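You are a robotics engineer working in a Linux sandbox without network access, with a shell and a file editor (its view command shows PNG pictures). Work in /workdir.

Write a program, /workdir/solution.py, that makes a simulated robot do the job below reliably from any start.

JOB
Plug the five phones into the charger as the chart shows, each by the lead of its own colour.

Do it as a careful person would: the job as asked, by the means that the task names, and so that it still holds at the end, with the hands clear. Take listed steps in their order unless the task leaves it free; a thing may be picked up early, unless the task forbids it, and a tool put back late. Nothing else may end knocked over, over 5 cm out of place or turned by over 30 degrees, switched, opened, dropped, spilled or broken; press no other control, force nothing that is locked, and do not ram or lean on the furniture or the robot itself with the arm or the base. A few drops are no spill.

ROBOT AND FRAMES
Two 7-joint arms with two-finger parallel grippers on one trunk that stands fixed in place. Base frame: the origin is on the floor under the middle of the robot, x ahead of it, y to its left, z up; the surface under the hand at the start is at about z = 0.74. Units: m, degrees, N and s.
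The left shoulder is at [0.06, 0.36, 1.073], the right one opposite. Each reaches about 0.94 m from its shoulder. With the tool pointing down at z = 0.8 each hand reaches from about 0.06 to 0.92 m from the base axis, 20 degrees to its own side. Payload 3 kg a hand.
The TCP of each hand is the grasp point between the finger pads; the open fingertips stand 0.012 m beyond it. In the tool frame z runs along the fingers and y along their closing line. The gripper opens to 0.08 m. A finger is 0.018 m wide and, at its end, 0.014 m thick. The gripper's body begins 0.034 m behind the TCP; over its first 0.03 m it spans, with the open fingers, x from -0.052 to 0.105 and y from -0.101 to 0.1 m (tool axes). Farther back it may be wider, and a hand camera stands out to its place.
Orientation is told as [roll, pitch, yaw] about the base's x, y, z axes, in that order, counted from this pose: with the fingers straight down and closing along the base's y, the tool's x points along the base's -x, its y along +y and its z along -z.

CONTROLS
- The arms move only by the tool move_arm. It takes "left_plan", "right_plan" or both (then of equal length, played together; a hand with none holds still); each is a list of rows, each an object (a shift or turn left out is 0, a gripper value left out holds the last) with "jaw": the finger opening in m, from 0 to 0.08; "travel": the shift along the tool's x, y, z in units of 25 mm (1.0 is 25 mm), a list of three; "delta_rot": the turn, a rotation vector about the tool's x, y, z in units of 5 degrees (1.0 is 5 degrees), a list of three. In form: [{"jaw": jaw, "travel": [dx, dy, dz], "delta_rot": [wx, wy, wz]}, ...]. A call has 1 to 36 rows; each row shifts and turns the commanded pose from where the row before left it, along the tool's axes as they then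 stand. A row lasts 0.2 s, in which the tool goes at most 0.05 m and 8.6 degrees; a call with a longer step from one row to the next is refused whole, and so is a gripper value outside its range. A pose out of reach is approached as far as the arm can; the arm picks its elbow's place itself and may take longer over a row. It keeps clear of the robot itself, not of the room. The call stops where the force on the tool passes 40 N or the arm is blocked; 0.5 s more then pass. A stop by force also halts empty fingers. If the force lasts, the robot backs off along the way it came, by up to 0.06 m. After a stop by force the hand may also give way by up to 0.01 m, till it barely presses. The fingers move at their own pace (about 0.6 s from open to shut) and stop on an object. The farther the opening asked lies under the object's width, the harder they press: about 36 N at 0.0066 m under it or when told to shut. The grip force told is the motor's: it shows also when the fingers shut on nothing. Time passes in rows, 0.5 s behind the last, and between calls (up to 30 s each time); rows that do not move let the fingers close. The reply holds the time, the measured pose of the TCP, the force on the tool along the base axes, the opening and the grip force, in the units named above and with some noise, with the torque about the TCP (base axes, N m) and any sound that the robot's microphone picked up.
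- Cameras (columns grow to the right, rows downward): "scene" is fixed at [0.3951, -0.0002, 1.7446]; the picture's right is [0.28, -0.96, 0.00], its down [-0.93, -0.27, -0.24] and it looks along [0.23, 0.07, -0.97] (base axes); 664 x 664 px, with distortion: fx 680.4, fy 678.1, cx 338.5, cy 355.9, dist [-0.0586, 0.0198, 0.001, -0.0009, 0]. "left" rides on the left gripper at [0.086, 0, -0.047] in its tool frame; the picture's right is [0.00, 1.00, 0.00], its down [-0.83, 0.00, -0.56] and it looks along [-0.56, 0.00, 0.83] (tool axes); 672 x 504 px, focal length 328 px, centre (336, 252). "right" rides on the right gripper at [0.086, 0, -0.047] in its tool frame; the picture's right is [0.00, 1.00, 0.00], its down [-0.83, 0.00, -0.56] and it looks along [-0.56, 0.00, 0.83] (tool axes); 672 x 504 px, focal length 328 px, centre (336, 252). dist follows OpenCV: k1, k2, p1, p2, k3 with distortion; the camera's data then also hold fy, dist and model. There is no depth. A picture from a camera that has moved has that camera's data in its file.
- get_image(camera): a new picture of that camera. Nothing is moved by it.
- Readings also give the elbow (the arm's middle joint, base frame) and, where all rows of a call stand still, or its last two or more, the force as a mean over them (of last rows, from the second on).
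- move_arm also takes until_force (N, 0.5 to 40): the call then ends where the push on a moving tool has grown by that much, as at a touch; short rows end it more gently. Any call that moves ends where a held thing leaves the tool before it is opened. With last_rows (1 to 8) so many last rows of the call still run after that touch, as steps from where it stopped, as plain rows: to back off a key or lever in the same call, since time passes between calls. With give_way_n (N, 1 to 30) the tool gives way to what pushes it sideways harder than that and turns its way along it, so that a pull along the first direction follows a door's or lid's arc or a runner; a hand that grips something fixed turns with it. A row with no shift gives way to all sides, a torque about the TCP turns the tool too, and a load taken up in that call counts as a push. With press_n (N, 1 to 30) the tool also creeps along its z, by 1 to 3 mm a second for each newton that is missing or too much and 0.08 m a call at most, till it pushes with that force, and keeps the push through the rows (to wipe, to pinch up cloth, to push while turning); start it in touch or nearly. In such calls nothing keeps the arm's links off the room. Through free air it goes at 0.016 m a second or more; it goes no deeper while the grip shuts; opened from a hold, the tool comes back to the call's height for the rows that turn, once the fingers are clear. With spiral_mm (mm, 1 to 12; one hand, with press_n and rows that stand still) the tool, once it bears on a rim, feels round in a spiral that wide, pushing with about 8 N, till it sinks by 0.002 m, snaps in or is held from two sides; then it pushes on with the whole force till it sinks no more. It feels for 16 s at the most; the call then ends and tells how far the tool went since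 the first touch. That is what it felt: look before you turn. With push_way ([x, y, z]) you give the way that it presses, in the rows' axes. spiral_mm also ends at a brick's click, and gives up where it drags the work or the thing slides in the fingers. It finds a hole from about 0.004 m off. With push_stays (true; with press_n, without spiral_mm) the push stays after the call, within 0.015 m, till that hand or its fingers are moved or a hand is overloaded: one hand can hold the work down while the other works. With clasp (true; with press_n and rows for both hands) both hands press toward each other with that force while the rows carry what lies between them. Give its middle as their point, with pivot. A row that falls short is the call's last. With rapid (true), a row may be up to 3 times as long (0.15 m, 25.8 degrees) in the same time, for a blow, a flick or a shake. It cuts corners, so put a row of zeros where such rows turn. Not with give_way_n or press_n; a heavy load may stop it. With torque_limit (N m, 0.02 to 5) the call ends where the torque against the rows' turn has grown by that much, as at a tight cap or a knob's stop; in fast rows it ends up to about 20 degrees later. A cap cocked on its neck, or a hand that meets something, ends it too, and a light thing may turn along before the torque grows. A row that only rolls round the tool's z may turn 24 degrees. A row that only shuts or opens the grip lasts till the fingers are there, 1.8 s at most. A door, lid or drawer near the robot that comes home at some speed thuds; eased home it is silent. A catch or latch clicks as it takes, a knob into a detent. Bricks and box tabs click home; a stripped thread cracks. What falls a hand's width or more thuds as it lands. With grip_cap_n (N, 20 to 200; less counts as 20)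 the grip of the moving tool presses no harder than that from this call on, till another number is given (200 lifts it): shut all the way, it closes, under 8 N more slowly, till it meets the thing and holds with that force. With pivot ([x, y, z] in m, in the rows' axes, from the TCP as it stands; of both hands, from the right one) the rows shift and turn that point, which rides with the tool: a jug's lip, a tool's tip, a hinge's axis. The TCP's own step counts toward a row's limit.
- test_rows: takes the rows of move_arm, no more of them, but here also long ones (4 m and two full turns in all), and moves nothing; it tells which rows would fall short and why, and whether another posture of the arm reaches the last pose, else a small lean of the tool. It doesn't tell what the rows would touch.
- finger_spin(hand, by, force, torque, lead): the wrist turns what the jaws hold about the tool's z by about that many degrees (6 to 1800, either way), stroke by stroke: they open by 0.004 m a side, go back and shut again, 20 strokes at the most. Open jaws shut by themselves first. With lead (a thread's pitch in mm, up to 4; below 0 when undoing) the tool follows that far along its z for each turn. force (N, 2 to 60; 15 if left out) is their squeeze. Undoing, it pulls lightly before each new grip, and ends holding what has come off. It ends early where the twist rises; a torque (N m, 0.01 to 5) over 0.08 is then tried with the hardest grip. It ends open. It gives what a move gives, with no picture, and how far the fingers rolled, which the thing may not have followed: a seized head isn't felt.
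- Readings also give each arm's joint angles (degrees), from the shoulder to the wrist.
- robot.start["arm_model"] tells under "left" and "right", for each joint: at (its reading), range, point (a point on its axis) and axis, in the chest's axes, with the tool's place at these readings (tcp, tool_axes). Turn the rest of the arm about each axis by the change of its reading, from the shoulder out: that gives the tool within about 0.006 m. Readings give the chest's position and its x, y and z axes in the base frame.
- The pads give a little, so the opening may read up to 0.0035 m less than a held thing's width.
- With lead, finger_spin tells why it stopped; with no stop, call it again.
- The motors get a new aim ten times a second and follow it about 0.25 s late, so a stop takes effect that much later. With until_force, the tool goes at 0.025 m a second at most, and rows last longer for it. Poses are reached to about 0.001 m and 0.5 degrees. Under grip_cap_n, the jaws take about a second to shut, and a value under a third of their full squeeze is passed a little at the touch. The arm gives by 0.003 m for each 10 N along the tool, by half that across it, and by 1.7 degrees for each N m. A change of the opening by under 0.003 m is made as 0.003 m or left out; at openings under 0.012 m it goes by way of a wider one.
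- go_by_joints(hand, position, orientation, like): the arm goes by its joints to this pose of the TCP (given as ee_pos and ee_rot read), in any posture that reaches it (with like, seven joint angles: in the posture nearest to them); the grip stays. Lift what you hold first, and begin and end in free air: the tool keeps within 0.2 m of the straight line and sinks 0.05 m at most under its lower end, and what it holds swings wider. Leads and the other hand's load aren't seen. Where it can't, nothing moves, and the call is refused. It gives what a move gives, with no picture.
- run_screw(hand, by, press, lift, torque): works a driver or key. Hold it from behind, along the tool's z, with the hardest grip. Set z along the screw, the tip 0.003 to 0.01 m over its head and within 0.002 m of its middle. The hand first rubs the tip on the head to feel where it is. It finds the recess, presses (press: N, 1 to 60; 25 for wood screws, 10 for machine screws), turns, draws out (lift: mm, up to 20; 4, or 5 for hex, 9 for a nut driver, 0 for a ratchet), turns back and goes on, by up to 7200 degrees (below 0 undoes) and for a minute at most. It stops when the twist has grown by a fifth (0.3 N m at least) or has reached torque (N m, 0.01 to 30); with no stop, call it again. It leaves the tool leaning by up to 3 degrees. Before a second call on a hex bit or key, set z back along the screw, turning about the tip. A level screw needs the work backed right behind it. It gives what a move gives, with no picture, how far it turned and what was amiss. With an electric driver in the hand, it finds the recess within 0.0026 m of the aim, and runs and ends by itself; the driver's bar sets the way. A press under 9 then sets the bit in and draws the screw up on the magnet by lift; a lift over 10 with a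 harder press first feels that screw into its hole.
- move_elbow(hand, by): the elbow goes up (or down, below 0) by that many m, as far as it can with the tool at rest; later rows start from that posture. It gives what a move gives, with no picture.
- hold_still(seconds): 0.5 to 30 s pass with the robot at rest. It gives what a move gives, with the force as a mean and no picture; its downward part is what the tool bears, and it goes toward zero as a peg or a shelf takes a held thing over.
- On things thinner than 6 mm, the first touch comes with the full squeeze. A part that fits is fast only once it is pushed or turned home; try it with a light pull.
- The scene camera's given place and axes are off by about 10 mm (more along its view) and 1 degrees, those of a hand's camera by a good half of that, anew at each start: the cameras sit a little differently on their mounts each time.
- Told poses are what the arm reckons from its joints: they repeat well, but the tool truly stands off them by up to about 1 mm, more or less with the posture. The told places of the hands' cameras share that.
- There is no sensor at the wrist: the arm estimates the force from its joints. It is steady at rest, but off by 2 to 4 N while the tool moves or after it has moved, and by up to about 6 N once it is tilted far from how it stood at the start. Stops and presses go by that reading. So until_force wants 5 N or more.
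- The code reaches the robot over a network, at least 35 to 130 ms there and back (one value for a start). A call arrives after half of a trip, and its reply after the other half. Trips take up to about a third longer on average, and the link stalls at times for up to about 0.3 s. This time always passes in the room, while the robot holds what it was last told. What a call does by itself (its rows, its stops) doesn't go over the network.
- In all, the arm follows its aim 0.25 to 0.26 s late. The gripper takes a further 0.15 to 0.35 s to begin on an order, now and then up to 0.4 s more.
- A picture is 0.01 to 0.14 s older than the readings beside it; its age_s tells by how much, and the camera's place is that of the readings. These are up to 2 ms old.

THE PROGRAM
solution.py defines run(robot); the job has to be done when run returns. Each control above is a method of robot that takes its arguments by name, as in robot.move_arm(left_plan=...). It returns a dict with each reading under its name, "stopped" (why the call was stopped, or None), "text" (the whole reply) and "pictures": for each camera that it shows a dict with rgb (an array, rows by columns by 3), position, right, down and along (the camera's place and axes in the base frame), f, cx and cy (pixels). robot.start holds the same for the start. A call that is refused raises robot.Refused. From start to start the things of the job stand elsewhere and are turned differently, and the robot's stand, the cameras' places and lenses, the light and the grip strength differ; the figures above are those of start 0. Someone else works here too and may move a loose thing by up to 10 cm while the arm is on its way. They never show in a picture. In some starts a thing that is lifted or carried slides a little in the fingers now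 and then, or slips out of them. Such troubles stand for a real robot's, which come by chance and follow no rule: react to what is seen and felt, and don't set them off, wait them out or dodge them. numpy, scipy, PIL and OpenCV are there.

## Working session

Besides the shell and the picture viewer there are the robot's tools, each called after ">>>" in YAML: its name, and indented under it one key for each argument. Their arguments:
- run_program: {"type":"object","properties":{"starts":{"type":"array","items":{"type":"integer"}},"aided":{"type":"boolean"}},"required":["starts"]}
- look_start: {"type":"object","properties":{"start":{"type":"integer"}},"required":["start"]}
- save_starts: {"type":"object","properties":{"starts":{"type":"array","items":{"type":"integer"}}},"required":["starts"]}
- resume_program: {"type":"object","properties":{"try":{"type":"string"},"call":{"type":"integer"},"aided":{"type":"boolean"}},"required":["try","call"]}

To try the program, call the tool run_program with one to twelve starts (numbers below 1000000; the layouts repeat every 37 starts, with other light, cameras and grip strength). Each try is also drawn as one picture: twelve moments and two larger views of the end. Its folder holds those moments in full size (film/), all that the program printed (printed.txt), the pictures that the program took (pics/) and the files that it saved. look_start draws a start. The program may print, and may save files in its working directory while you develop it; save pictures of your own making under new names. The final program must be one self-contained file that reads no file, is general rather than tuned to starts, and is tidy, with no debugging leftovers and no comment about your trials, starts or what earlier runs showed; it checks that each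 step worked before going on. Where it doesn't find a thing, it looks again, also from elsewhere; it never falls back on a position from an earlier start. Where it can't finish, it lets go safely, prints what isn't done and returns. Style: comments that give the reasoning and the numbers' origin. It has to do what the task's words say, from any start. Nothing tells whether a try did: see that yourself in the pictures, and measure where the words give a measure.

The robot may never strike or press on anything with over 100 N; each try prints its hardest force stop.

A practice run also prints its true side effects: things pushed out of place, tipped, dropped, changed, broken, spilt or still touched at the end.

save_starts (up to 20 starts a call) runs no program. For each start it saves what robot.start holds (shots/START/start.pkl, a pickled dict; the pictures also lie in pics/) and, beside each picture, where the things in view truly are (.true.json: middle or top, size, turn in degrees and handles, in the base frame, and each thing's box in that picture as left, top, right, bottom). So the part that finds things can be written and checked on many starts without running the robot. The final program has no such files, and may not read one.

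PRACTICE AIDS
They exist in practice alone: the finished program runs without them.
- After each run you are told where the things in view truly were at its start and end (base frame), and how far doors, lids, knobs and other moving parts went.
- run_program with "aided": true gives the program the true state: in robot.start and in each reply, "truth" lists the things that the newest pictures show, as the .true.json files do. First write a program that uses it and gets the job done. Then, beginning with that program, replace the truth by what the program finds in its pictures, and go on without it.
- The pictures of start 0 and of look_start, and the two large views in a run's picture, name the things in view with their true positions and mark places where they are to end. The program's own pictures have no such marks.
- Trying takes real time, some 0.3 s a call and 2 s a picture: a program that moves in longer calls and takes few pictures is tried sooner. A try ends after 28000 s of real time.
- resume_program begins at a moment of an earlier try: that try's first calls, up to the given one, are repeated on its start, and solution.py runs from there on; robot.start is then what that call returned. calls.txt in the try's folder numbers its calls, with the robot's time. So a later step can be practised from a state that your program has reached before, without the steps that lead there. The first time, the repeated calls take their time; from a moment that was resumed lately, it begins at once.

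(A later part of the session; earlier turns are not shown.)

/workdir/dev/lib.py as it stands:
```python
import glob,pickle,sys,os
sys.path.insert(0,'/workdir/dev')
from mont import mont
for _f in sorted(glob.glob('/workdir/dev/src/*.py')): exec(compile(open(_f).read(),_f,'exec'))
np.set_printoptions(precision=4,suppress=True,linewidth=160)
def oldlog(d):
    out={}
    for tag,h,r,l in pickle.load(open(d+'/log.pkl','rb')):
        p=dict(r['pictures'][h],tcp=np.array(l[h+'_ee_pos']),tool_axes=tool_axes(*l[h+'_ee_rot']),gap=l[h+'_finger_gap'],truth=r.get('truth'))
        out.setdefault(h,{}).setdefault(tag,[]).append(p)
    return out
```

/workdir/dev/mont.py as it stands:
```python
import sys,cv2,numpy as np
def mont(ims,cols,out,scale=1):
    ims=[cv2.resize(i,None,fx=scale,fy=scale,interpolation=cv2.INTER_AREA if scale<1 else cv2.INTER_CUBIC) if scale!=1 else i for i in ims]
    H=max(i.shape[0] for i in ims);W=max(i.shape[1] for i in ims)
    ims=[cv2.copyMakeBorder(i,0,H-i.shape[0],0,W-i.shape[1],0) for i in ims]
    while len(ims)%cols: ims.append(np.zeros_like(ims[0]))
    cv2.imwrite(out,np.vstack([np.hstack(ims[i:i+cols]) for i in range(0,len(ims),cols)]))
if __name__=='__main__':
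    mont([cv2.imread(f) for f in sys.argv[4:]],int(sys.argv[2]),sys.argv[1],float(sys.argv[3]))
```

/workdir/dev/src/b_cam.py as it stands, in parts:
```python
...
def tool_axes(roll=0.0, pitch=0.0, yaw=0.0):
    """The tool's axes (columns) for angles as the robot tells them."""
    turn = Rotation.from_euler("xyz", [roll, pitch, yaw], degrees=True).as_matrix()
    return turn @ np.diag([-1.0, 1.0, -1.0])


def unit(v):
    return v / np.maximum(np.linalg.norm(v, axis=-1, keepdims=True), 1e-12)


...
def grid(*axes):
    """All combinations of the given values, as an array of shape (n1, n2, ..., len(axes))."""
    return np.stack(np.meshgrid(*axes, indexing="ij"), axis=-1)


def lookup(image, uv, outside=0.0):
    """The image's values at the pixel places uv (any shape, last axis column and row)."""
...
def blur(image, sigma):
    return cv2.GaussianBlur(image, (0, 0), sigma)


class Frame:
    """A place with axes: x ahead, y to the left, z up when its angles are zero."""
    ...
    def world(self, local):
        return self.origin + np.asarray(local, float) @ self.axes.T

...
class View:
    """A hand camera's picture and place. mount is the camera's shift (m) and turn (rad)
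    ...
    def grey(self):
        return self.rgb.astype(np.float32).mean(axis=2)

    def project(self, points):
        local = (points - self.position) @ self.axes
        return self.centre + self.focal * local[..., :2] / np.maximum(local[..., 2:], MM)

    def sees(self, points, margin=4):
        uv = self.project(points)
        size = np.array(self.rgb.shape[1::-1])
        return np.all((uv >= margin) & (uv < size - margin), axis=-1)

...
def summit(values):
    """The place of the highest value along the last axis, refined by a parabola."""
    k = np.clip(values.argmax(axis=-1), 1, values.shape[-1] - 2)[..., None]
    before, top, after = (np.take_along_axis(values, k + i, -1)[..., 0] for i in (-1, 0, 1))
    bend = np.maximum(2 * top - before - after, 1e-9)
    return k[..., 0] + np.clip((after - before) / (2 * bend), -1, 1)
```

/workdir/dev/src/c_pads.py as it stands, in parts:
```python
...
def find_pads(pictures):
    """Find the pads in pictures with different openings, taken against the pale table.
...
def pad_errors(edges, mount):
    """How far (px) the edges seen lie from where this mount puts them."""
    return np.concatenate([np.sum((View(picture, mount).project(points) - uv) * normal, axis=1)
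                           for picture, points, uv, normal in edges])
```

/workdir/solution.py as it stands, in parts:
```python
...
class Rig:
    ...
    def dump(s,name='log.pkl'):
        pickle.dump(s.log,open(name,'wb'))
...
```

View /workdir/v/a.png

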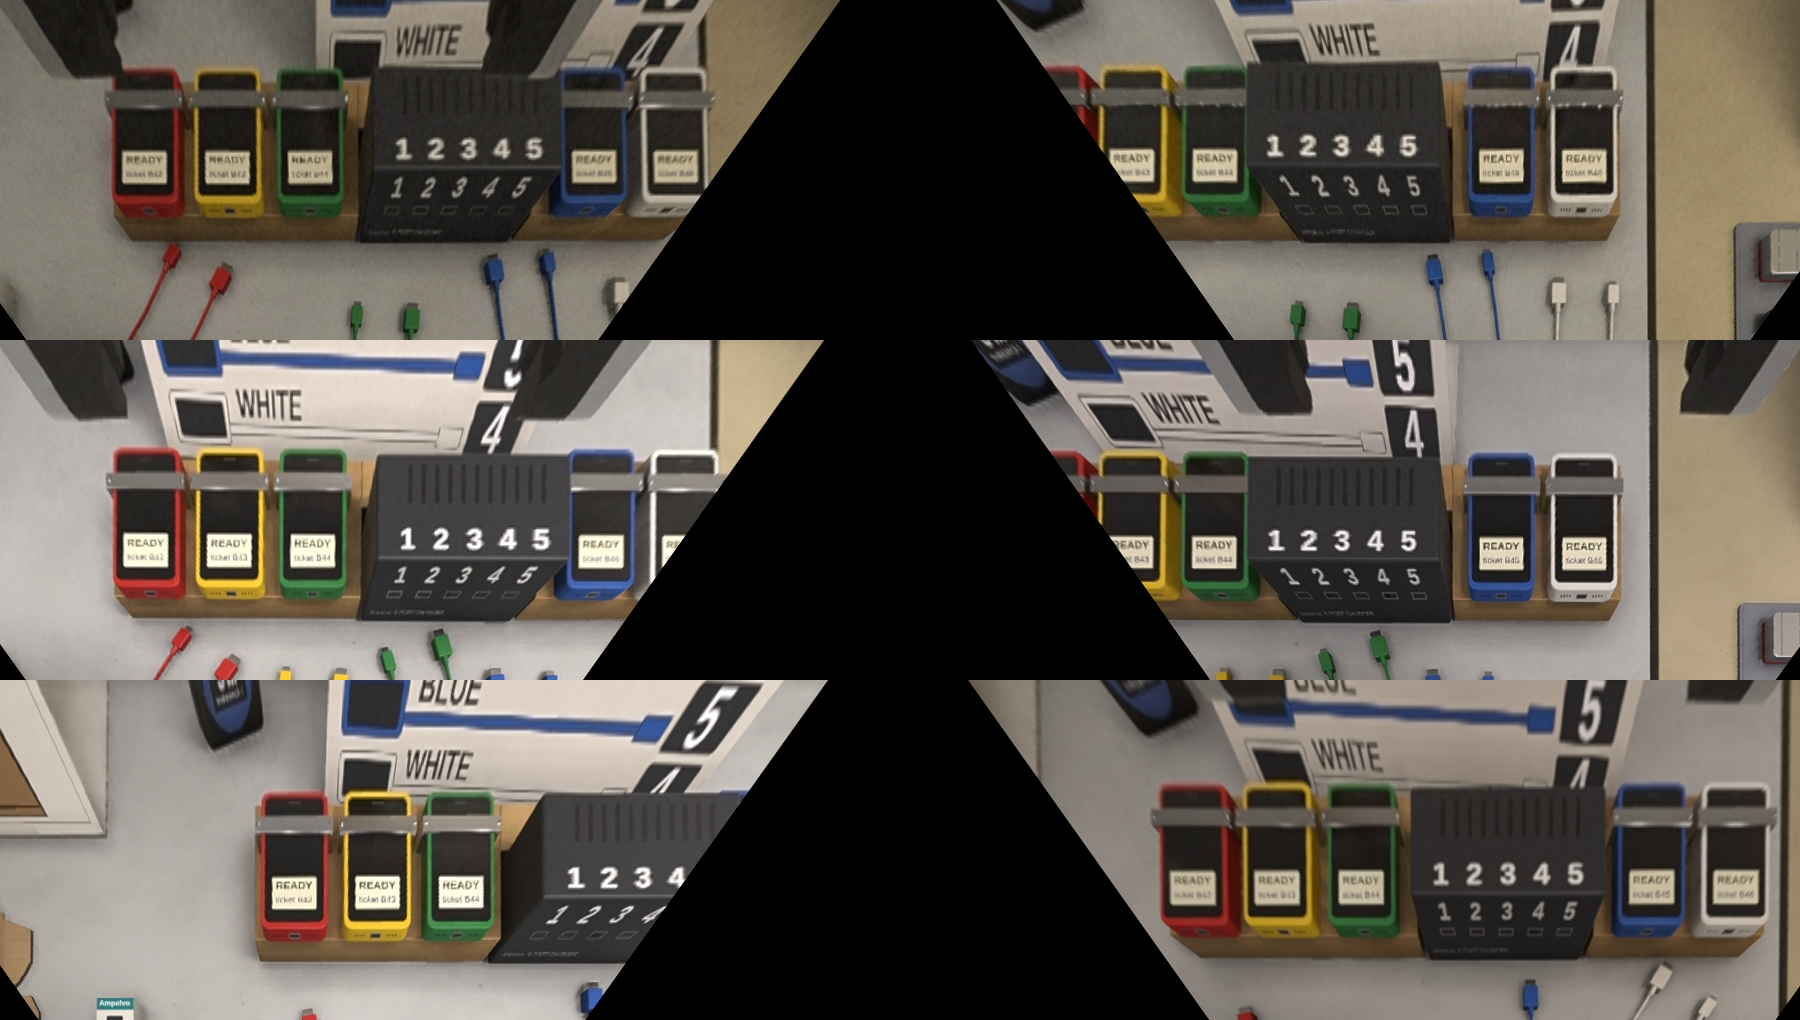

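```bash
cd /workdir; cat > dev/src/d_rack.py <<'EOF'

# ---------------------------------------------------------------- the rack

# The rack's frame: origin in the middle of port 3, x into the rack, y to the left.
# Sockets 0 to 4 are the charger's ports 1 to 5, sockets 5 to 9 the phones from the left.
SOCKETS = np.array([[0, y, 0] for y in (60, 30, 0, -30, -60)]
                   + [[0, y, 0] for y in (309, 227, 145, -145, -227)]) * MM
PORT_HEIGHT = 33.8 * MM                     # above the table
PHONE_TOP, CHARGER_TOP = 7.5 * MM, 29 * MM  # above the ports
CHARGER_HALF = 88 * MM
RACK_RIGHT, RACK_LEFT = -268 * MM, 350 * MM


def find_rack(views):
    """The rack's place within a few millimetres, from the pale labels on the five dark
    screens and the dark charger between them. None if that pattern is not in view."""
    cell = 2 * MM
    xs, ys = np.arange(0.45, 1.1, cell), np.arange(-0.75, 0.75, cell)
    x, y = np.moveaxis(grid(np.arange(0, 0.1, cell), np.arange(RACK_RIGHT, RACK_LEFT, cell)), -1, 0)
    aside = np.abs(y[..., None] - SOCKETS[5:, 1]).min(axis=-1)
    # A label is 44 by 32 mm and begins 20 mm from the phone's port.
    label = (aside < 0.020) & (abs(x - 0.036) < 0.014)
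    screen = (aside < 0.026) & ((abs(x - 0.072) < 0.016) | (abs(x - 0.013) < 0.004))
    dark = screen | ((abs(y) < 0.05) & (abs(x - 0.08) < 0.015))
    pattern = (label / label.sum() - dark / dark.sum()).astype(np.float32)
    level = TABLE_Z + PORT_HEIGHT + PHONE_TOP
    best = (0.0, None)
    for yaw in np.arange(-15, 15.1, 1.0):
        turned = Frame([0, 0, level], yaw)
        points = turned.world(grid(xs, ys, [0.0])[:, :, 0])
        total, count = 0.0, 0
        for view in views:
            light = np.log(view.grey() + 10)
            light = np.clip(light - np.median(light), -0.8, 0.2) + 0.3
            total = total + lookup(light, view.project(points))
            count = count + view.sees(points)
        mean = (total / np.maximum(count, 1)).astype(np.float32)
        _, score, _, (col, row) = cv2.minMaxLoc(cv2.matchTemplate(mean, pattern, cv2.TM_CCORR))
        if score > best[0]:
            origin = turned.world([xs[row], ys[col] - RACK_RIGHT, -PHONE_TOP])
            best = (score, Frame(origin, yaw))
    # The whole pattern scores about 0.8; shifted by one phone it scores under 0.5.
    print("rack score", best[0])
    return best[1] if best[0] > 0.5 else None


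def find_socket(view, rack, socket, reach):
    """The pixel of a socket's middle, looked for within reach of its expected place."""
    cell = 0.2 * MM
    on_charger = socket < 5
    # Every socket is a dark opening with a pale rim 0.7 mm wide.
    half = np.array([2.75, 6.4] if on_charger else [2.05, 4.65]) * MM
    nz, ny = np.ceil((half + 1.8 * MM) / cell).astype(int)
    cells = np.abs(grid(np.arange(-nz, nz + 1), np.arange(-ny, ny + 1))) * cell
    outside = (cells - half).max(axis=-1)
    rim = (outside > 0) & (outside < 0.7 * MM)
    dark = (outside < -0.2 * MM) & (outside > -1.2 * MM)
    if on_charger:
        dark |= (outside > 0.9 * MM) & (outside < 1.8 * MM)
    pattern = (rim / rim.sum() - dark / dark.sum()).astype(np.float32)
    more = int(reach / cell)
    zs, ys = (np.arange(-n - more, n + more + 1) * cell for n in (nz, ny))
    points = rack.world(SOCKETS[socket] + grid(zs, ys, [0.0])[:, :, 0, ::-1])
    uv = view.project(points)
    if not view.sees(points).all() or behind_fingers(view, points[::8, ::8]).any():
        return None
    patch = np.log(lookup(view.grey(), uv) + 20)
    score = blur(cv2.matchTemplate(patch, pattern, cv2.TM_CCORR), 1.0)
    row, col = np.unravel_index(score.argmax(), score.shape)
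    if score[row, col] < 0.05 or not (0 < row < 2 * more and 0 < col < 2 * more):
        return None
    dz, dy = ((summit(line) - more) * cell for line in (score[:, col], score[row]))
    return view.project(rack.world(SOCKETS[socket] + [0, dy, dz]))


def behind_fingers(view, points):
    """Which points the fingers hide from the camera."""
    tcp, axes, gap = (view.picture[key] for key in ("tcp", "tool_axes", "gap"))
    eye, ends = (view.position - tcp) @ axes, (points - tcp) @ axes
    hidden = np.zeros(points.shape[:-1], bool)
    for x in (PAD_SIDE, -PAD_SIDE):
        share = (x - eye[0]) / np.minimum(ends[..., 0] - eye[0], -1e-6)
        _, y, z = np.moveaxis(eye + share[..., None] * (ends - eye), -1, 0)
        # A finger is 14 mm thick at its end and thickens outward behind the pad.
        outer = gap / 2 + 15 * MM + 1.2 * np.maximum(-z - 4 * MM, 0)
        hidden |= (share < 1) & (z < PAD_END + MM) & (abs(y) > gap / 2 - MM) & (abs(y) < outer)
    return hidden


def fit_rack(pictures, edges, mount, rack):
    """Fit the camera's mount and the rack's place to the sockets and the pads together.

    Returns mount, rack and the number of sightings that agree with them."""
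    def unpack(p):
        return p[:6], Frame(p[6:9], p[9])

    def errors(p, seen):
        mount, rack = unpack(p)
        views = [View(picture, mount) for picture in pictures]
        off = [views[i].project(rack.world(SOCKETS[socket])) - uv for i, socket, uv in seen]
        # The pads' 80 points tell about as much as 10 free ones; the rest are weak priors.
        return np.r_[np.ravel(off), 0.35 * pad_errors(edges, mount), mount[3:] / 0.02,
                     (rack.origin[2] - TABLE_Z - PORT_HEIGHT) / (2 * MM)]

    p = np.r_[mount, rack.origin, rack.yaw]
    for reach in (7 * MM, 3 * MM, 2 * MM):
        mount, rack = unpack(p)
        seen = []
        for i, picture in enumerate(pictures):
            view = View(picture, mount)
            for socket in range(len(SOCKETS)):
                sight = rack.world(SOCKETS[socket]) - view.position
                # Farther off or more aslant, a rim is thinner than a pixel.
                if np.linalg.norm(sight) < 0.27 and unit(sight) @ rack.axes[:, 0] > 0.55:
                    uv = find_socket(view, rack, socket, reach)
                    if uv is not None:
                        seen.append((i, socket, uv))
        if len(seen) < 6:
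            return mount, rack, 0
        scale = np.r_[[0.01] * 9, 1.0]
        p = least_squares(errors, p, args=(seen,), loss="soft_l1", f_scale=0.7, x_scale=scale).x
    off = np.linalg.norm(errors(p, seen)[:2 * len(seen)].reshape(-1, 2), axis=1)
    DEBUG.update(seen=seen, off=off)
    return *unpack(p), int(np.sum(off < 2.0))

EOF
cat > dev/src/f_arm.py <<'EOF'

# ---------------------------------------------------------------- the arms

OPEN = 0.08
WRIST_LENGTH = 0.207   # from the TCP back to the wrist's last bend
WRIST_REACH = 0.797    # farthest that point gets from the shoulder with the elbow still bent


class Arm:
    """One arm, with its camera's mount and the rack's place as this arm reckons it."""

    def __init__(self, robot, hand):
        self.robot, self.hand, self.side = robot, hand, SIDE[hand]
        self.reply = robot.start
        self.shoulder = np.array(robot.start["chest position"]) + np.array(
            robot.start["arm_model"][hand]["point"][0]) @ np.array(robot.start["chest axes"])
        self.mount = np.zeros(6)
        self.pad_edges = None
        self.rack = None
        self.parked = False

    @property
    def tcp(self):
        return np.array(self.reply[self.hand + "_ee_pos"])

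    @property
    def axes(self):
        return tool_axes(*self.reply[self.hand + "_ee_rot"])

    @property
    def gap(self):
        return self.reply[self.hand + "_finger_gap"]

    @property
    def force(self):
        return np.array(self.reply[self.hand + "_wrist_force"])

    def spare_reach(self, tcp, axes):
        """How much farther than this pose the arm could stretch."""
        wrist = tcp - WRIST_LENGTH * axes[:, 2]
        return WRIST_REACH - np.linalg.norm(wrist - self.shoulder, axis=-1)

    def play(self, rows, **options):
        """Play rows; returns why the arm stopped early, or None."""
        self.parked = False
        for first in range(0, len(rows), 36):
            self.reply = self.robot.move_arm(**{self.hand + "_plan": rows[first:first + 36]}, **options)
            if self.reply["stopped"]:
                break
        return self.reply["stopped"]

    def move(self, *poses, step=0.04, jaw=None, rest=1, **options):
        """Go through the poses (tcp, axes) in straight lines, starting from the measured one."""
        tcp, axes = self.tcp, self.axes
        rows = []
        for goal, goal_axes in poses:
            turn = Rotation.from_matrix(axes.T @ goal_axes).as_rotvec(degrees=True)
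            count = int(max(np.linalg.norm(goal - tcp) / step, np.linalg.norm(turn) / 7.5)) + 1
            for i in range(count):
                now = axes @ Rotation.from_rotvec(turn * i / count, degrees=True).as_matrix()
                rows.append({"travel": ((goal - tcp) @ now / count / 0.025).tolist(),
                             "delta_rot": (turn / count / 5).tolist()})
            tcp, axes = goal, goal_axes
        if jaw is not None:
            rows[0]["jaw"] = float(jaw)
        return self.play(rows + [{}] * rest, **options)

    def place(self, tcp, axes, within=0.6 * MM, **options):
        """Move to a pose and correct what the arm fell short of it."""
        for _ in range(3):
            stopped = self.move((tcp, axes), **options)
            if stopped or np.linalg.norm(self.tcp - tcp) < within:
                break
        return stopped

    def grip(self, opening):
        self.play([{"jaw": float(opening)}])

    def picture(self):
        picture = self.robot.get_image(camera=self.hand)["pictures"][self.hand]
        return dict(picture, tcp=self.tcp, tool_axes=self.axes, gap=self.gap)

    def look(self):
        return View(self.picture(), self.mount)

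    def park(self):
        """Out of the other arm's way: high, and before its own shoulder."""
        if not self.parked:
            above = np.r_[self.tcp[:2], max(self.tcp[2], 0.88)]
            self.move((above, self.axes), (np.array([0.45, 0.42 * self.side, 1.0]), tool_axes()), rest=0)
            self.parked = True

EOF
cat > dev/e5.py <<'EOF'
import pickle
DEBUG={}
def run(robot):
    arms=[Arm(robot,h) for h in SIDE]; out={}
    for a in arms: a.park()
    views=[]
    for a in arms:
        o=out[a.hand]={}
        a.move((np.array([0.46,0.2*a.side,0.90]),tool_axes(0,22,0)),jaw=0,rest=3); p=[a.picture()]
        a.play([{'jaw':OPEN},{},{}]); p.append(a.picture()); o['pads']=p
        a.mount,a.pad_edges=find_pads(p)
        a.move((np.array([0.58,0.10*a.side,0.99]),tool_axes(0,-10,0)),rest=2); views.append(a.look()); o['rack']=views[-1].picture
        a.park()
    rack=find_rack(views); print(rack.origin,rack.yaw)
    for a in arms:
        o=out[a.hand]; o['cal']=[]
        for x,y,z,ro,pi,ya in [(-0.10,0.10,0.10,0,-10,0),(-0.05,0.23,0.05,0,-10,0),(-0.05,0.13,0.05,0,-10,0),(-0.05,0.02,0.05,0,-10,0),(-0.10,0.04,0.05,0,-20,0),
                               (-0.06,0.10,0.08,0,-10,30),(-0.06,0.06,0.08,0,-10,-30),(-0.03,0.10,0.08,0,10,0),(-0.06,0.10,0.09,0,-35,0),(-0.06,0.10,0.09,20,-10,0),(-0.06,0.10,0.09,-20,-10,0)]:
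            p=rack.world([x,y*a.side,z]); R=tool_axes(ro,pi,ya+rack.yaw)
            while a.spare_reach(p,R)<0.01: p[1]+=0.01*a.side
            a.move((p,R),rest=2); o['cal'].append(a.picture())
        a.park()
    pickle.dump(out,open('log.pkl','wb'))
EOF
cat dev/src/*.py dev/e5.py > solution.py
cat > dev/t6.py <<'EOF'
exec(open('dev/lib.py').read())
for d in sorted(glob.glob('runs/008*')):
    L=oldlog(d)
    vs=[View(L[h]['rack'][0],find_pads(L[h]['closed']+L[h]['open'])[0]) for h in L]
    for v in (vs,vs[:1],vs[1:]):
        r=find_rack(v); print(d,r and (r.origin,r.yaw))
EOF
time python3 dev/t6.py | paste - -
```

```text
rack score 0.8380957841873169	runs/008_start0 (array([ 0.78  , -0.004 ,  0.7738]), np.float64(0.0))
rack score 0.9372888803482056	runs/008_start0 (array([ 0.78  , -0.004 ,  0.7738]), np.float64(0.0))
rack score 0.7389267086982727	runs/008_start0 (array([0.7845, 0.0006, 0.7738]), np.float64(-2.0))
rack score 0.930202841758728	runs/008_start1 (array([ 0.732 , -0.008 ,  0.7738]), np.float64(0.0))
rack score 0.837080717086792	runs/008_start1 (array([ 0.734 , -0.01  ,  0.7738]), np.float64(0.0))
rack score 0.7210063934326172	runs/008_start1 (array([ 0.732 , -0.008 ,  0.7738]), np.float64(0.0))
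rack score 0.8785581588745117	runs/008_start10 (array([ 0.736 , -0.156 ,  0.7738]), np.float64(0.0))
rack score 0.5870558023452759	runs/008_start10 (array([ 0.732 , -0.154 ,  0.7738]), np.float64(0.0))
rack score 0.9274060130119324	runs/008_start10 (array([ 0.738 , -0.158 ,  0.7738]), np.float64(0.0))
rack score 0.8736448287963867	runs/008_start16 (array([ 0.684 , -0.108 ,  0.7738]), np.float64(0.0))
rack score 0.6223726868629456	runs/008_start16 (array([ 0.6899, -0.104 ,  0.7738]), np.float64(1.0))
rack score 0.7627731561660767	runs/008_start16 (array([ 0.684 , -0.112 ,  0.7738]), np.float64(0.0))
rack score 0.9133591651916504	runs/008_start26 (array([ 0.682 , -0.006 ,  0.7738]), np.float64(0.0))
rack score 0.7654895782470703	runs/008_start26 (array([ 0.682 , -0.002 ,  0.7738]), np.float64(0.0))
rack score 0.659302830696106	runs/008_start26 (array([ 0.682 , -0.012 ,  0.7738]), np.float64(0.0))
rack score 0.8962270021438599	runs/008_start9 (array([ 0.784 , -0.056 ,  0.7738]), np.float64(0.0))
rack score 0.8614420890808105	runs/008_start9 (array([ 0.783 , -0.0523,  0.7738]), np.float64(1.0))
rack score 0.933173656463623	runs/008_start9 (array([ 0.7851, -0.0557,  0.7738]), np.float64(-1.0))
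real	0m32.410s
user	0m31.521s
sys	0m1.820s
```

>>> run_program:
  starts: [0,10,26]
  aided: true

```text
start 0: the program ran to its end; ended at 83 s after 62 calls; force stops 0; side effects: none; picture: runs/009_start0/film.png
truly, at the start (base frame, m): red charging lead middle [0.638, 0.331, 0.742]; red small plug middle [0.77, 0.3, 0.744], turned -117.0 degrees; red large plug middle [0.741, 0.242, 0.744], turned -117.0 degrees; yellow charging lead middle [0.477, 0.034, 0.741]; yellow small plug middle [0.601, 0.089, 0.744], turned -80.0 degrees; yellow large plug middle [0.613, 0.026, 0.744], turned -80.0 degrees; green charging lead middle [0.567, 0.058, 0.744]; green small plug middle [0.698, 0.086, 0.744], turned -94.0 degrees; green large plug middle [0.694, 0.022, 0.744], turned -94.0 degrees; blue charging lead middle [0.625, -0.126, 0.742]; blue small plug middle [0.76, -0.138, 0.744], turned -81.0 degrees; blue large plug middle [0.751, -0.074, 0.744], turned -81.0 degrees; white charging lead middle [0.591, -0.25, 0.742]; white small plug middle [0.722, -0.284, 0.744], turned -91.0 degrees; white large plug middle [0.724, -0.22, 0.744], turned -91.0 degrees; phone body middle [0.577, -0.518, 0.748], turned -90.0 degrees
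truly, at the end (base frame, m): red charging lead middle [0.638, 0.331, 0.742]; red small plug middle [0.77, 0.3, 0.744], turned -117.0 degrees; red large plug middle [0.741, 0.242, 0.744], turned -117.0 degrees; yellow charging lead middle [0.477, 0.034, 0.741]; yellow small plug middle [0.601, 0.089, 0.744], turned -80.0 degrees; yellow large plug middle [0.613, 0.026, 0.744], turned -80.0 degrees; green charging lead middle [0.567, 0.058, 0.744]; green small plug middle [0.698, 0.086, 0.744], turned -94.0 degrees; green large plug middle [0.694, 0.022, 0.744], turned -94.0 degrees; blue charging lead middle [0.625, -0.126, 0.742]; blue small plug middle [0.76, -0.138, 0.744], turned -81.0 degrees; blue large plug middle [0.751, -0.074, 0.744], turned -81.0 degrees; white charging lead middle [0.591, -0.25, 0.742]; white small plug middle [0.722, -0.284, 0.744], turned -91.0 degrees; white large plug middle [0.724, -0.22, 0.744], turned -91.0 degrees; phone body middle [0.577, -0.518, 0.748], turned -90.0 degrees
truly, parts that move: brown box right front ear turns from 90 (shut) to 0 (open) degrees: -0 at the start, -0 to -0 on the way, -0 at the end
rack score 0.8323345184326172
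[ 0.78   -0.002   0.7738] 0.0

start 10: the program ran to its end; ended at 80 s after 62 calls; force stops 0; side effects: none; picture: runs/009_start10/film.png
truly, at the start (base frame, m): red charging lead middle [0.526, 0.146, 0.742]; red small plug middle [0.649, 0.204, 0.744], turned -78.0 degrees; red large plug middle [0.662, 0.141, 0.744], turned -78.0 degrees; yellow charging lead middle [0.446, -0.045, 0.742]; yellow small plug middle [0.581, -0.037, 0.744], turned -100.0 degrees; yellow large plug middle [0.57, -0.1, 0.744], turned -100.0 degrees; green charging lead middle [0.491, -0.146, 0.742]; green small plug middle [0.628, -0.107, 0.744], turned -83.0 degrees; green large plug middle [0.617, -0.166, 0.744], turned -88.0 degrees; blue charging lead middle [0.558, -0.193, 0.745]; blue small plug middle [0.626, -0.089, 0.75], turned -26.0 degrees; blue large plug middle [0.693, -0.186, 0.744], turned -88.0 degrees; white charging lead middle [0.585, -0.292, 0.743]; white small plug middle [0.678, -0.391, 0.744], turned -123.0 degrees; white large plug middle [0.713, -0.337, 0.744], turned -121.0 degrees
truly, at the end (base frame, m): red charging lead middle [0.526, 0.146, 0.742]; red small plug middle [0.649, 0.204, 0.744], turned -78.0 degrees; red large plug middle [0.662, 0.141, 0.744], turned -78.0 degrees; yellow charging lead middle [0.446, -0.045, 0.742]; yellow small plug middle [0.581, -0.037, 0.744], turned -100.0 degrees; yellow large plug middle [0.57, -0.1, 0.744], turned -100.0 degrees; green charging lead middle [0.491, -0.146, 0.742]; green small plug middle [0.628, -0.107, 0.744], turned -83.0 degrees; green large plug middle [0.617, -0.166, 0.744], turned -88.0 degrees; blue charging lead middle [0.558, -0.193, 0.745];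 blue small plug middle [0.626, -0.089, 0.75], turned -26.0 degrees; blue large plug middle [0.693, -0.186, 0.744], turned -88.0 degrees; white charging lead middle [0.585, -0.292, 0.743]; white small plug middle [0.678, -0.391, 0.744], turned -123.0 degrees; white large plug middle [0.713, -0.337, 0.744], turned -121.0 degrees; boxed battery middle [0.649, 0.36, 0.748], turned -90.0 degrees
truly, parts that move: brown box right side turns from 90 (shut) to 0 (open) degrees: 0 at the start, 0 to 0 on the way, 0 at the end
rack score 0.8704516887664795
[ 0.736  -0.156   0.7738] 0.0

start 26: the program ran to its end; ended at 84 s after 62 calls; force stops 0; side effects: none; picture: runs/009_start26/film.png
truly, at the start (base frame, m): red charging lead middle [0.414, 0.189, 0.742]; red small plug middle [0.546, 0.221, 0.744], turned -90.0 degrees; red large plug middle [0.546, 0.157, 0.744], turned -90.0 degrees; yellow charging lead middle [0.408, 0.005, 0.743]; yellow small plug middle [0.515, 0.089, 0.744], turned -65.0 degrees; yellow large plug middle [0.538, 0.039, 0.745], turned -61.0 degrees; green charging lead middle [0.504, 0.071, 0.745]; green small plug middle [0.638, 0.065, 0.744], turned -111.0 degrees; green large plug middle [0.615, 0.005, 0.744], turned -112.0 degrees; blue charging lead middle [0.5, -0.035, 0.743]; blue small plug middle [0.585, -0.137, 0.744], turned -119.0 degrees; blue large plug middle [0.638, -0.073, 0.744], turned -120.0 degrees; white charging lead middle [0.52, -0.116, 0.743]; white small plug middle [0.638, -0.184, 0.744], turned -107.0 degrees; white large plug middle [0.655, -0.122, 0.744], turned -109.0 degrees; charging chart middle [0.929, 0.051, 0.847], turned -94.0 degrees
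truly, at the end (base frame, m): red charging lead middle [0.414, 0.189, 0.742]; red small plug middle [0.546, 0.221, 0.744], turned -90.0 degrees; red large plug middle [0.546, 0.157, 0.744], turned -90.0 degrees; yellow charging lead middle [0.408, 0.005, 0.743]; yellow small plug middle [0.515, 0.089, 0.744], turned -65.0 degrees; yellow large plug middle [0.538, 0.039, 0.745], turned -61.0 degrees; green charging lead middle [0.504, 0.071, 0.745]; green small plug middle [0.638, 0.065, 0.744], turned -111.0 degrees; green large plug middle [0.615, 0.005, 0.744], turned -112.0 degrees; blue charging lead middle [0.5, -0.035, 0.743]; blue small plug middle [0.585, -0.137, 0.744], turned -119.0 degrees; blue large plug middle [0.638, -0.073, 0.744], turned -120.0 degrees; white charging lead middle [0.52, -0.116, 0.743]; white small plug middle [0.638, -0.184, 0.744], turned -107.0 degrees; white large plug middle [0.655, -0.122, 0.744], turned -109.0 degrees; phone body middle [0.477, -0.518, 0.748], turned -90.0 degrees
truly, parts that move: brown box right front ear turns from 90 (shut) to 0 (open) degrees: -0 at the start, -0 to -0 on the way, -0 at the end
rack score 0.9102178812026978
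[ 0.682  -0.006   0.7738] 0.0
```

```bash
cd /workdir; cat > dev/t7.py <<'EOF'
DEBUG={}
exec(open('dev/lib.py').read())
data=[];ims=[]
for d in sorted(glob.glob('runs/009*')):
    L=pickle.load(open(d+'/log.pkl','rb'))
    pads={h:find_pads(L[h]['pads']) for h in L}
    r0=find_rack([View(L[h]['rack'],pads[h][0]) for h in L])
    for h in L:
        for n in (5,11):
            m,r,k=fit_rack(L[h]['cal'][:n],pads[h][1],pads[h][0],r0)
            print(d,h,n,m,r.origin,round(r.yaw,2),k,len(DEBUG['seen']),np.median(DEBUG['off']).round(2))
        data.append((L[h]['cal'],pads[h][1],m,r,[s for s,o in zip(DEBUG['seen'],DEBUG['off']) if o<4]))
        for i in (1,3):
            v=View(L[h]['cal'][i],m); s=3 if i==3 else (6 if h=='left' else 9)
            ims.append(lookup(v.rgb,v.project(r.world(SOCKETS[s]+grid(np.arange(6,-6,-.05)*MM,np.arange(10,-10,-.05)*MM,[0.])[:,:,0,::-1])))[...,::-1]*2)
mont(ims,4,'v/a.png')
pickle.dump([(c,e,m,r.origin,r.yaw,s) for c,e,m,r,s in data],open('dev/cal.pkl','wb'))
EOF
python3 dev/t7.py
```

```text
rack score 0.8323345184326172
runs/009_start0 left 5 [-0.0015  0.0022 -0.0062 -0.0092 -0.0037  0.0052] [ 0.7843 -0.0068  0.773 ] -0.06 14 14 0.2
runs/009_start0 left 11 [-0.0014  0.0024 -0.0072 -0.0047 -0.0046  0.0028] [ 0.7831 -0.0068  0.7735] 0.26 44 45 0.53
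runs/009_start0 right 5 [ 0.0064  0.0004  0.0214 -0.0013 -0.012  -0.0151] [ 0.7837 -0.0054  0.7734] -0.08 23 24 0.24
runs/009_start0 right 11 [ 0.0067  0.0003  0.0209 -0.001  -0.0146 -0.0128] [ 0.783  -0.0059  0.7737] -0.21 54 56 0.68
rack score 0.8704516887664795
runs/009_start10 left 5 [-0.0006 -0.0038  0.007  -0.0067  0.0036 -0.0023] [ 0.7356 -0.1552  0.7734] 0.24 22 24 0.31
runs/009_start10 left 11 [-0.0003 -0.0041  0.0064 -0.0072  0.0014 -0.0007] [ 0.7346 -0.1553  0.7739] 0.13 52 54 0.43
runs/009_start10 right 5 [-0.0021 -0.0014 -0.0043  0.0156  0.0084 -0.0007] [ 0.7345 -0.1554  0.7727] -0.11 20 21 0.29
runs/009_start10 right 11 [-0.0019 -0.002  -0.0049  0.0118  0.0062 -0.0002] [ 0.7336 -0.1559  0.7735] -0.06 49 52 0.53
rack score 0.9102178812026978
runs/009_start26 left 5 [-0.0022  0.0015  0.0126 -0.0072 -0.0066  0.0016] [ 0.6842 -0.0063  0.7732] 0.12 22 25 0.43
runs/009_start26 left 11 [-0.0021  0.0013  0.0123 -0.0085 -0.0081  0.0009] [ 0.684  -0.0065  0.7736] 0.23 54 57 0.42
runs/009_start26 right 5 [ 0.0004 -0.0019 -0.0057 -0.0009  0.0066  0.0094] [ 0.6847 -0.0058  0.7721] -0.19 19 20 0.26
runs/009_start26 right 11 [ 0.0006 -0.0023 -0.0066 -0.0023  0.0055  0.0113] [ 0.6841 -0.006   0.7728] -0.31 49 51 0.4
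```

View /workdir/v/a.png

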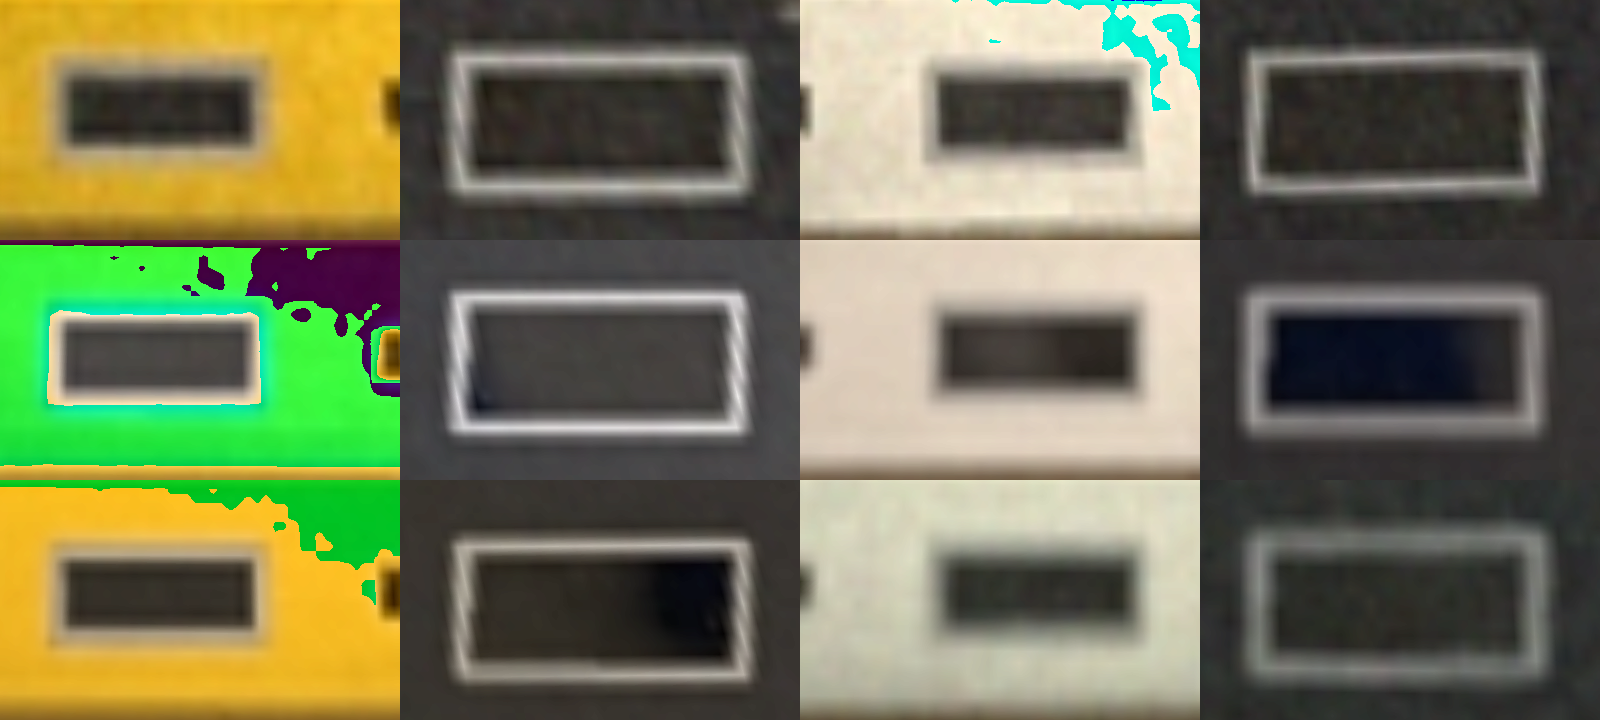

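```bash
cd /workdir; sed -i 's/\[2.75, 6.4\] if on_charger else \[2.05, 4.65\]/[2.95, 6.7] if on_charger else [2.0, 4.8]/; s/(309, 227, 145, -145, -227)/(312, 229, 146, -146, -229)/' dev/src/d_rack.py; python3 dev/t7.py >/dev/null; cat > dev/t8.py <<'EOF'
exec(open('dev/lib.py').read())
D=pickle.load(open('dev/cal.pkl','rb'))
def res(p,show=False):
    S=SOCKETS.copy(); S[5:,1]+=p[0:5]*MM; S[5:,0]+=p[5]*MM; S[5:,2]+=p[6]*MM; S[:5,1]*=1+p[7]/100
    r=[]
    for k,(pics,e,m,o,yaw,seen) in enumerate(D):
        q=p[14+10*k:24+10*k]; m=m+q[:6]*MM; R=Frame(o+q[6:9]*MM,yaw+q[9]/10)
        def V(x):
            v=View(x,m); v.focal=v.focal*(1+p[13]/100); return v
        vs=[V(x) for x in pics]
        a=np.ravel([vs[i].project(R.world(S[s]))-uv for i,s,uv in seen])
        b=[]
        for pic,P,uv,n in e:
            P=P.copy(); sd=np.sign(P[:,1]); tip=P[:,2]>PAD_END-1e-6
            P[:,0]+=p[8]*MM; P[tip,2]+=p[9]*MM; P[~tip,1]+=sd[~tip]*(p[10]+p[11]*P[~tip,2]*100)*MM
            P[:,1]+=sd*p[12]*MM*(pic['gap']>0.04)
            b.append(np.sum((V(pic).project(P)-uv)*n,1))
        b=np.concatenate(b)
        r+=[a,0.35*b]
        if show: print(R.origin,round(R.yaw,2),np.median(abs(a)).round(2),np.median(abs(b)).round(2),[round(x['gap'],4) for x,_,_,_ in e])
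    return np.concatenate(r+[p[[7,12,13]]*W])
for W in (np.array([100,100,100]),np.array([100,100,0])):
    s=least_squares(res,np.zeros(14+10*len(D)),loss='soft_l1',f_scale=0.7)
    print(s.x[:14].round(2),s.cost); res(s.x,True)
EOF
python3 dev/t8.py
```

```text
[ 1.18  0.05 -0.92  1.11  0.15  0.07 -0.04  0.    1.62 -1.57 -0.36  0.01  0.   -0.  ] 43.13506919073843
[ 0.7831 -0.0067  0.7736] 0.11 0.19 0.17 [0.0, 0.0796]
[ 0.7826 -0.006   0.7741] -0.12 0.29 0.46 [0.0, 0.0798]
[ 0.7346 -0.1551  0.7742] 0.02 0.16 0.33 [0.0, 0.0798]
[ 0.7335 -0.1559  0.7738] 0.08 0.23 0.14 [0.0, 0.0801]
[ 0.6838 -0.0064  0.7739] 0.07 0.19 0.33 [0.0, 0.0801]
[ 0.6839 -0.0061  0.7731] -0.15 0.2 0.3 [0.0, 0.0801]
[ 1.18  0.05 -0.92  1.11  0.14  0.06 -0.03  0.    1.6  -1.55 -0.36  0.01  0.   -0.04] 43.12978729219364
[ 0.7831 -0.0066  0.7736] 0.11 0.19 0.17 [0.0, 0.0796]
[ 0.7826 -0.006   0.7741] -0.12 0.29 0.46 [0.0, 0.0798]
[ 0.7346 -0.1551  0.7742] 0.02 0.15 0.33 [0.0, 0.0798]
[ 0.7335 -0.1559  0.7738] 0.08 0.23 0.14 [0.0, 0.0801]
[ 0.6838 -0.0063  0.7739] 0.07 0.19 0.33 [0.0, 0.0801]
[ 0.6839 -0.0061  0.7731] -0.15 0.19 0.3 [0.0, 0.0801]
```

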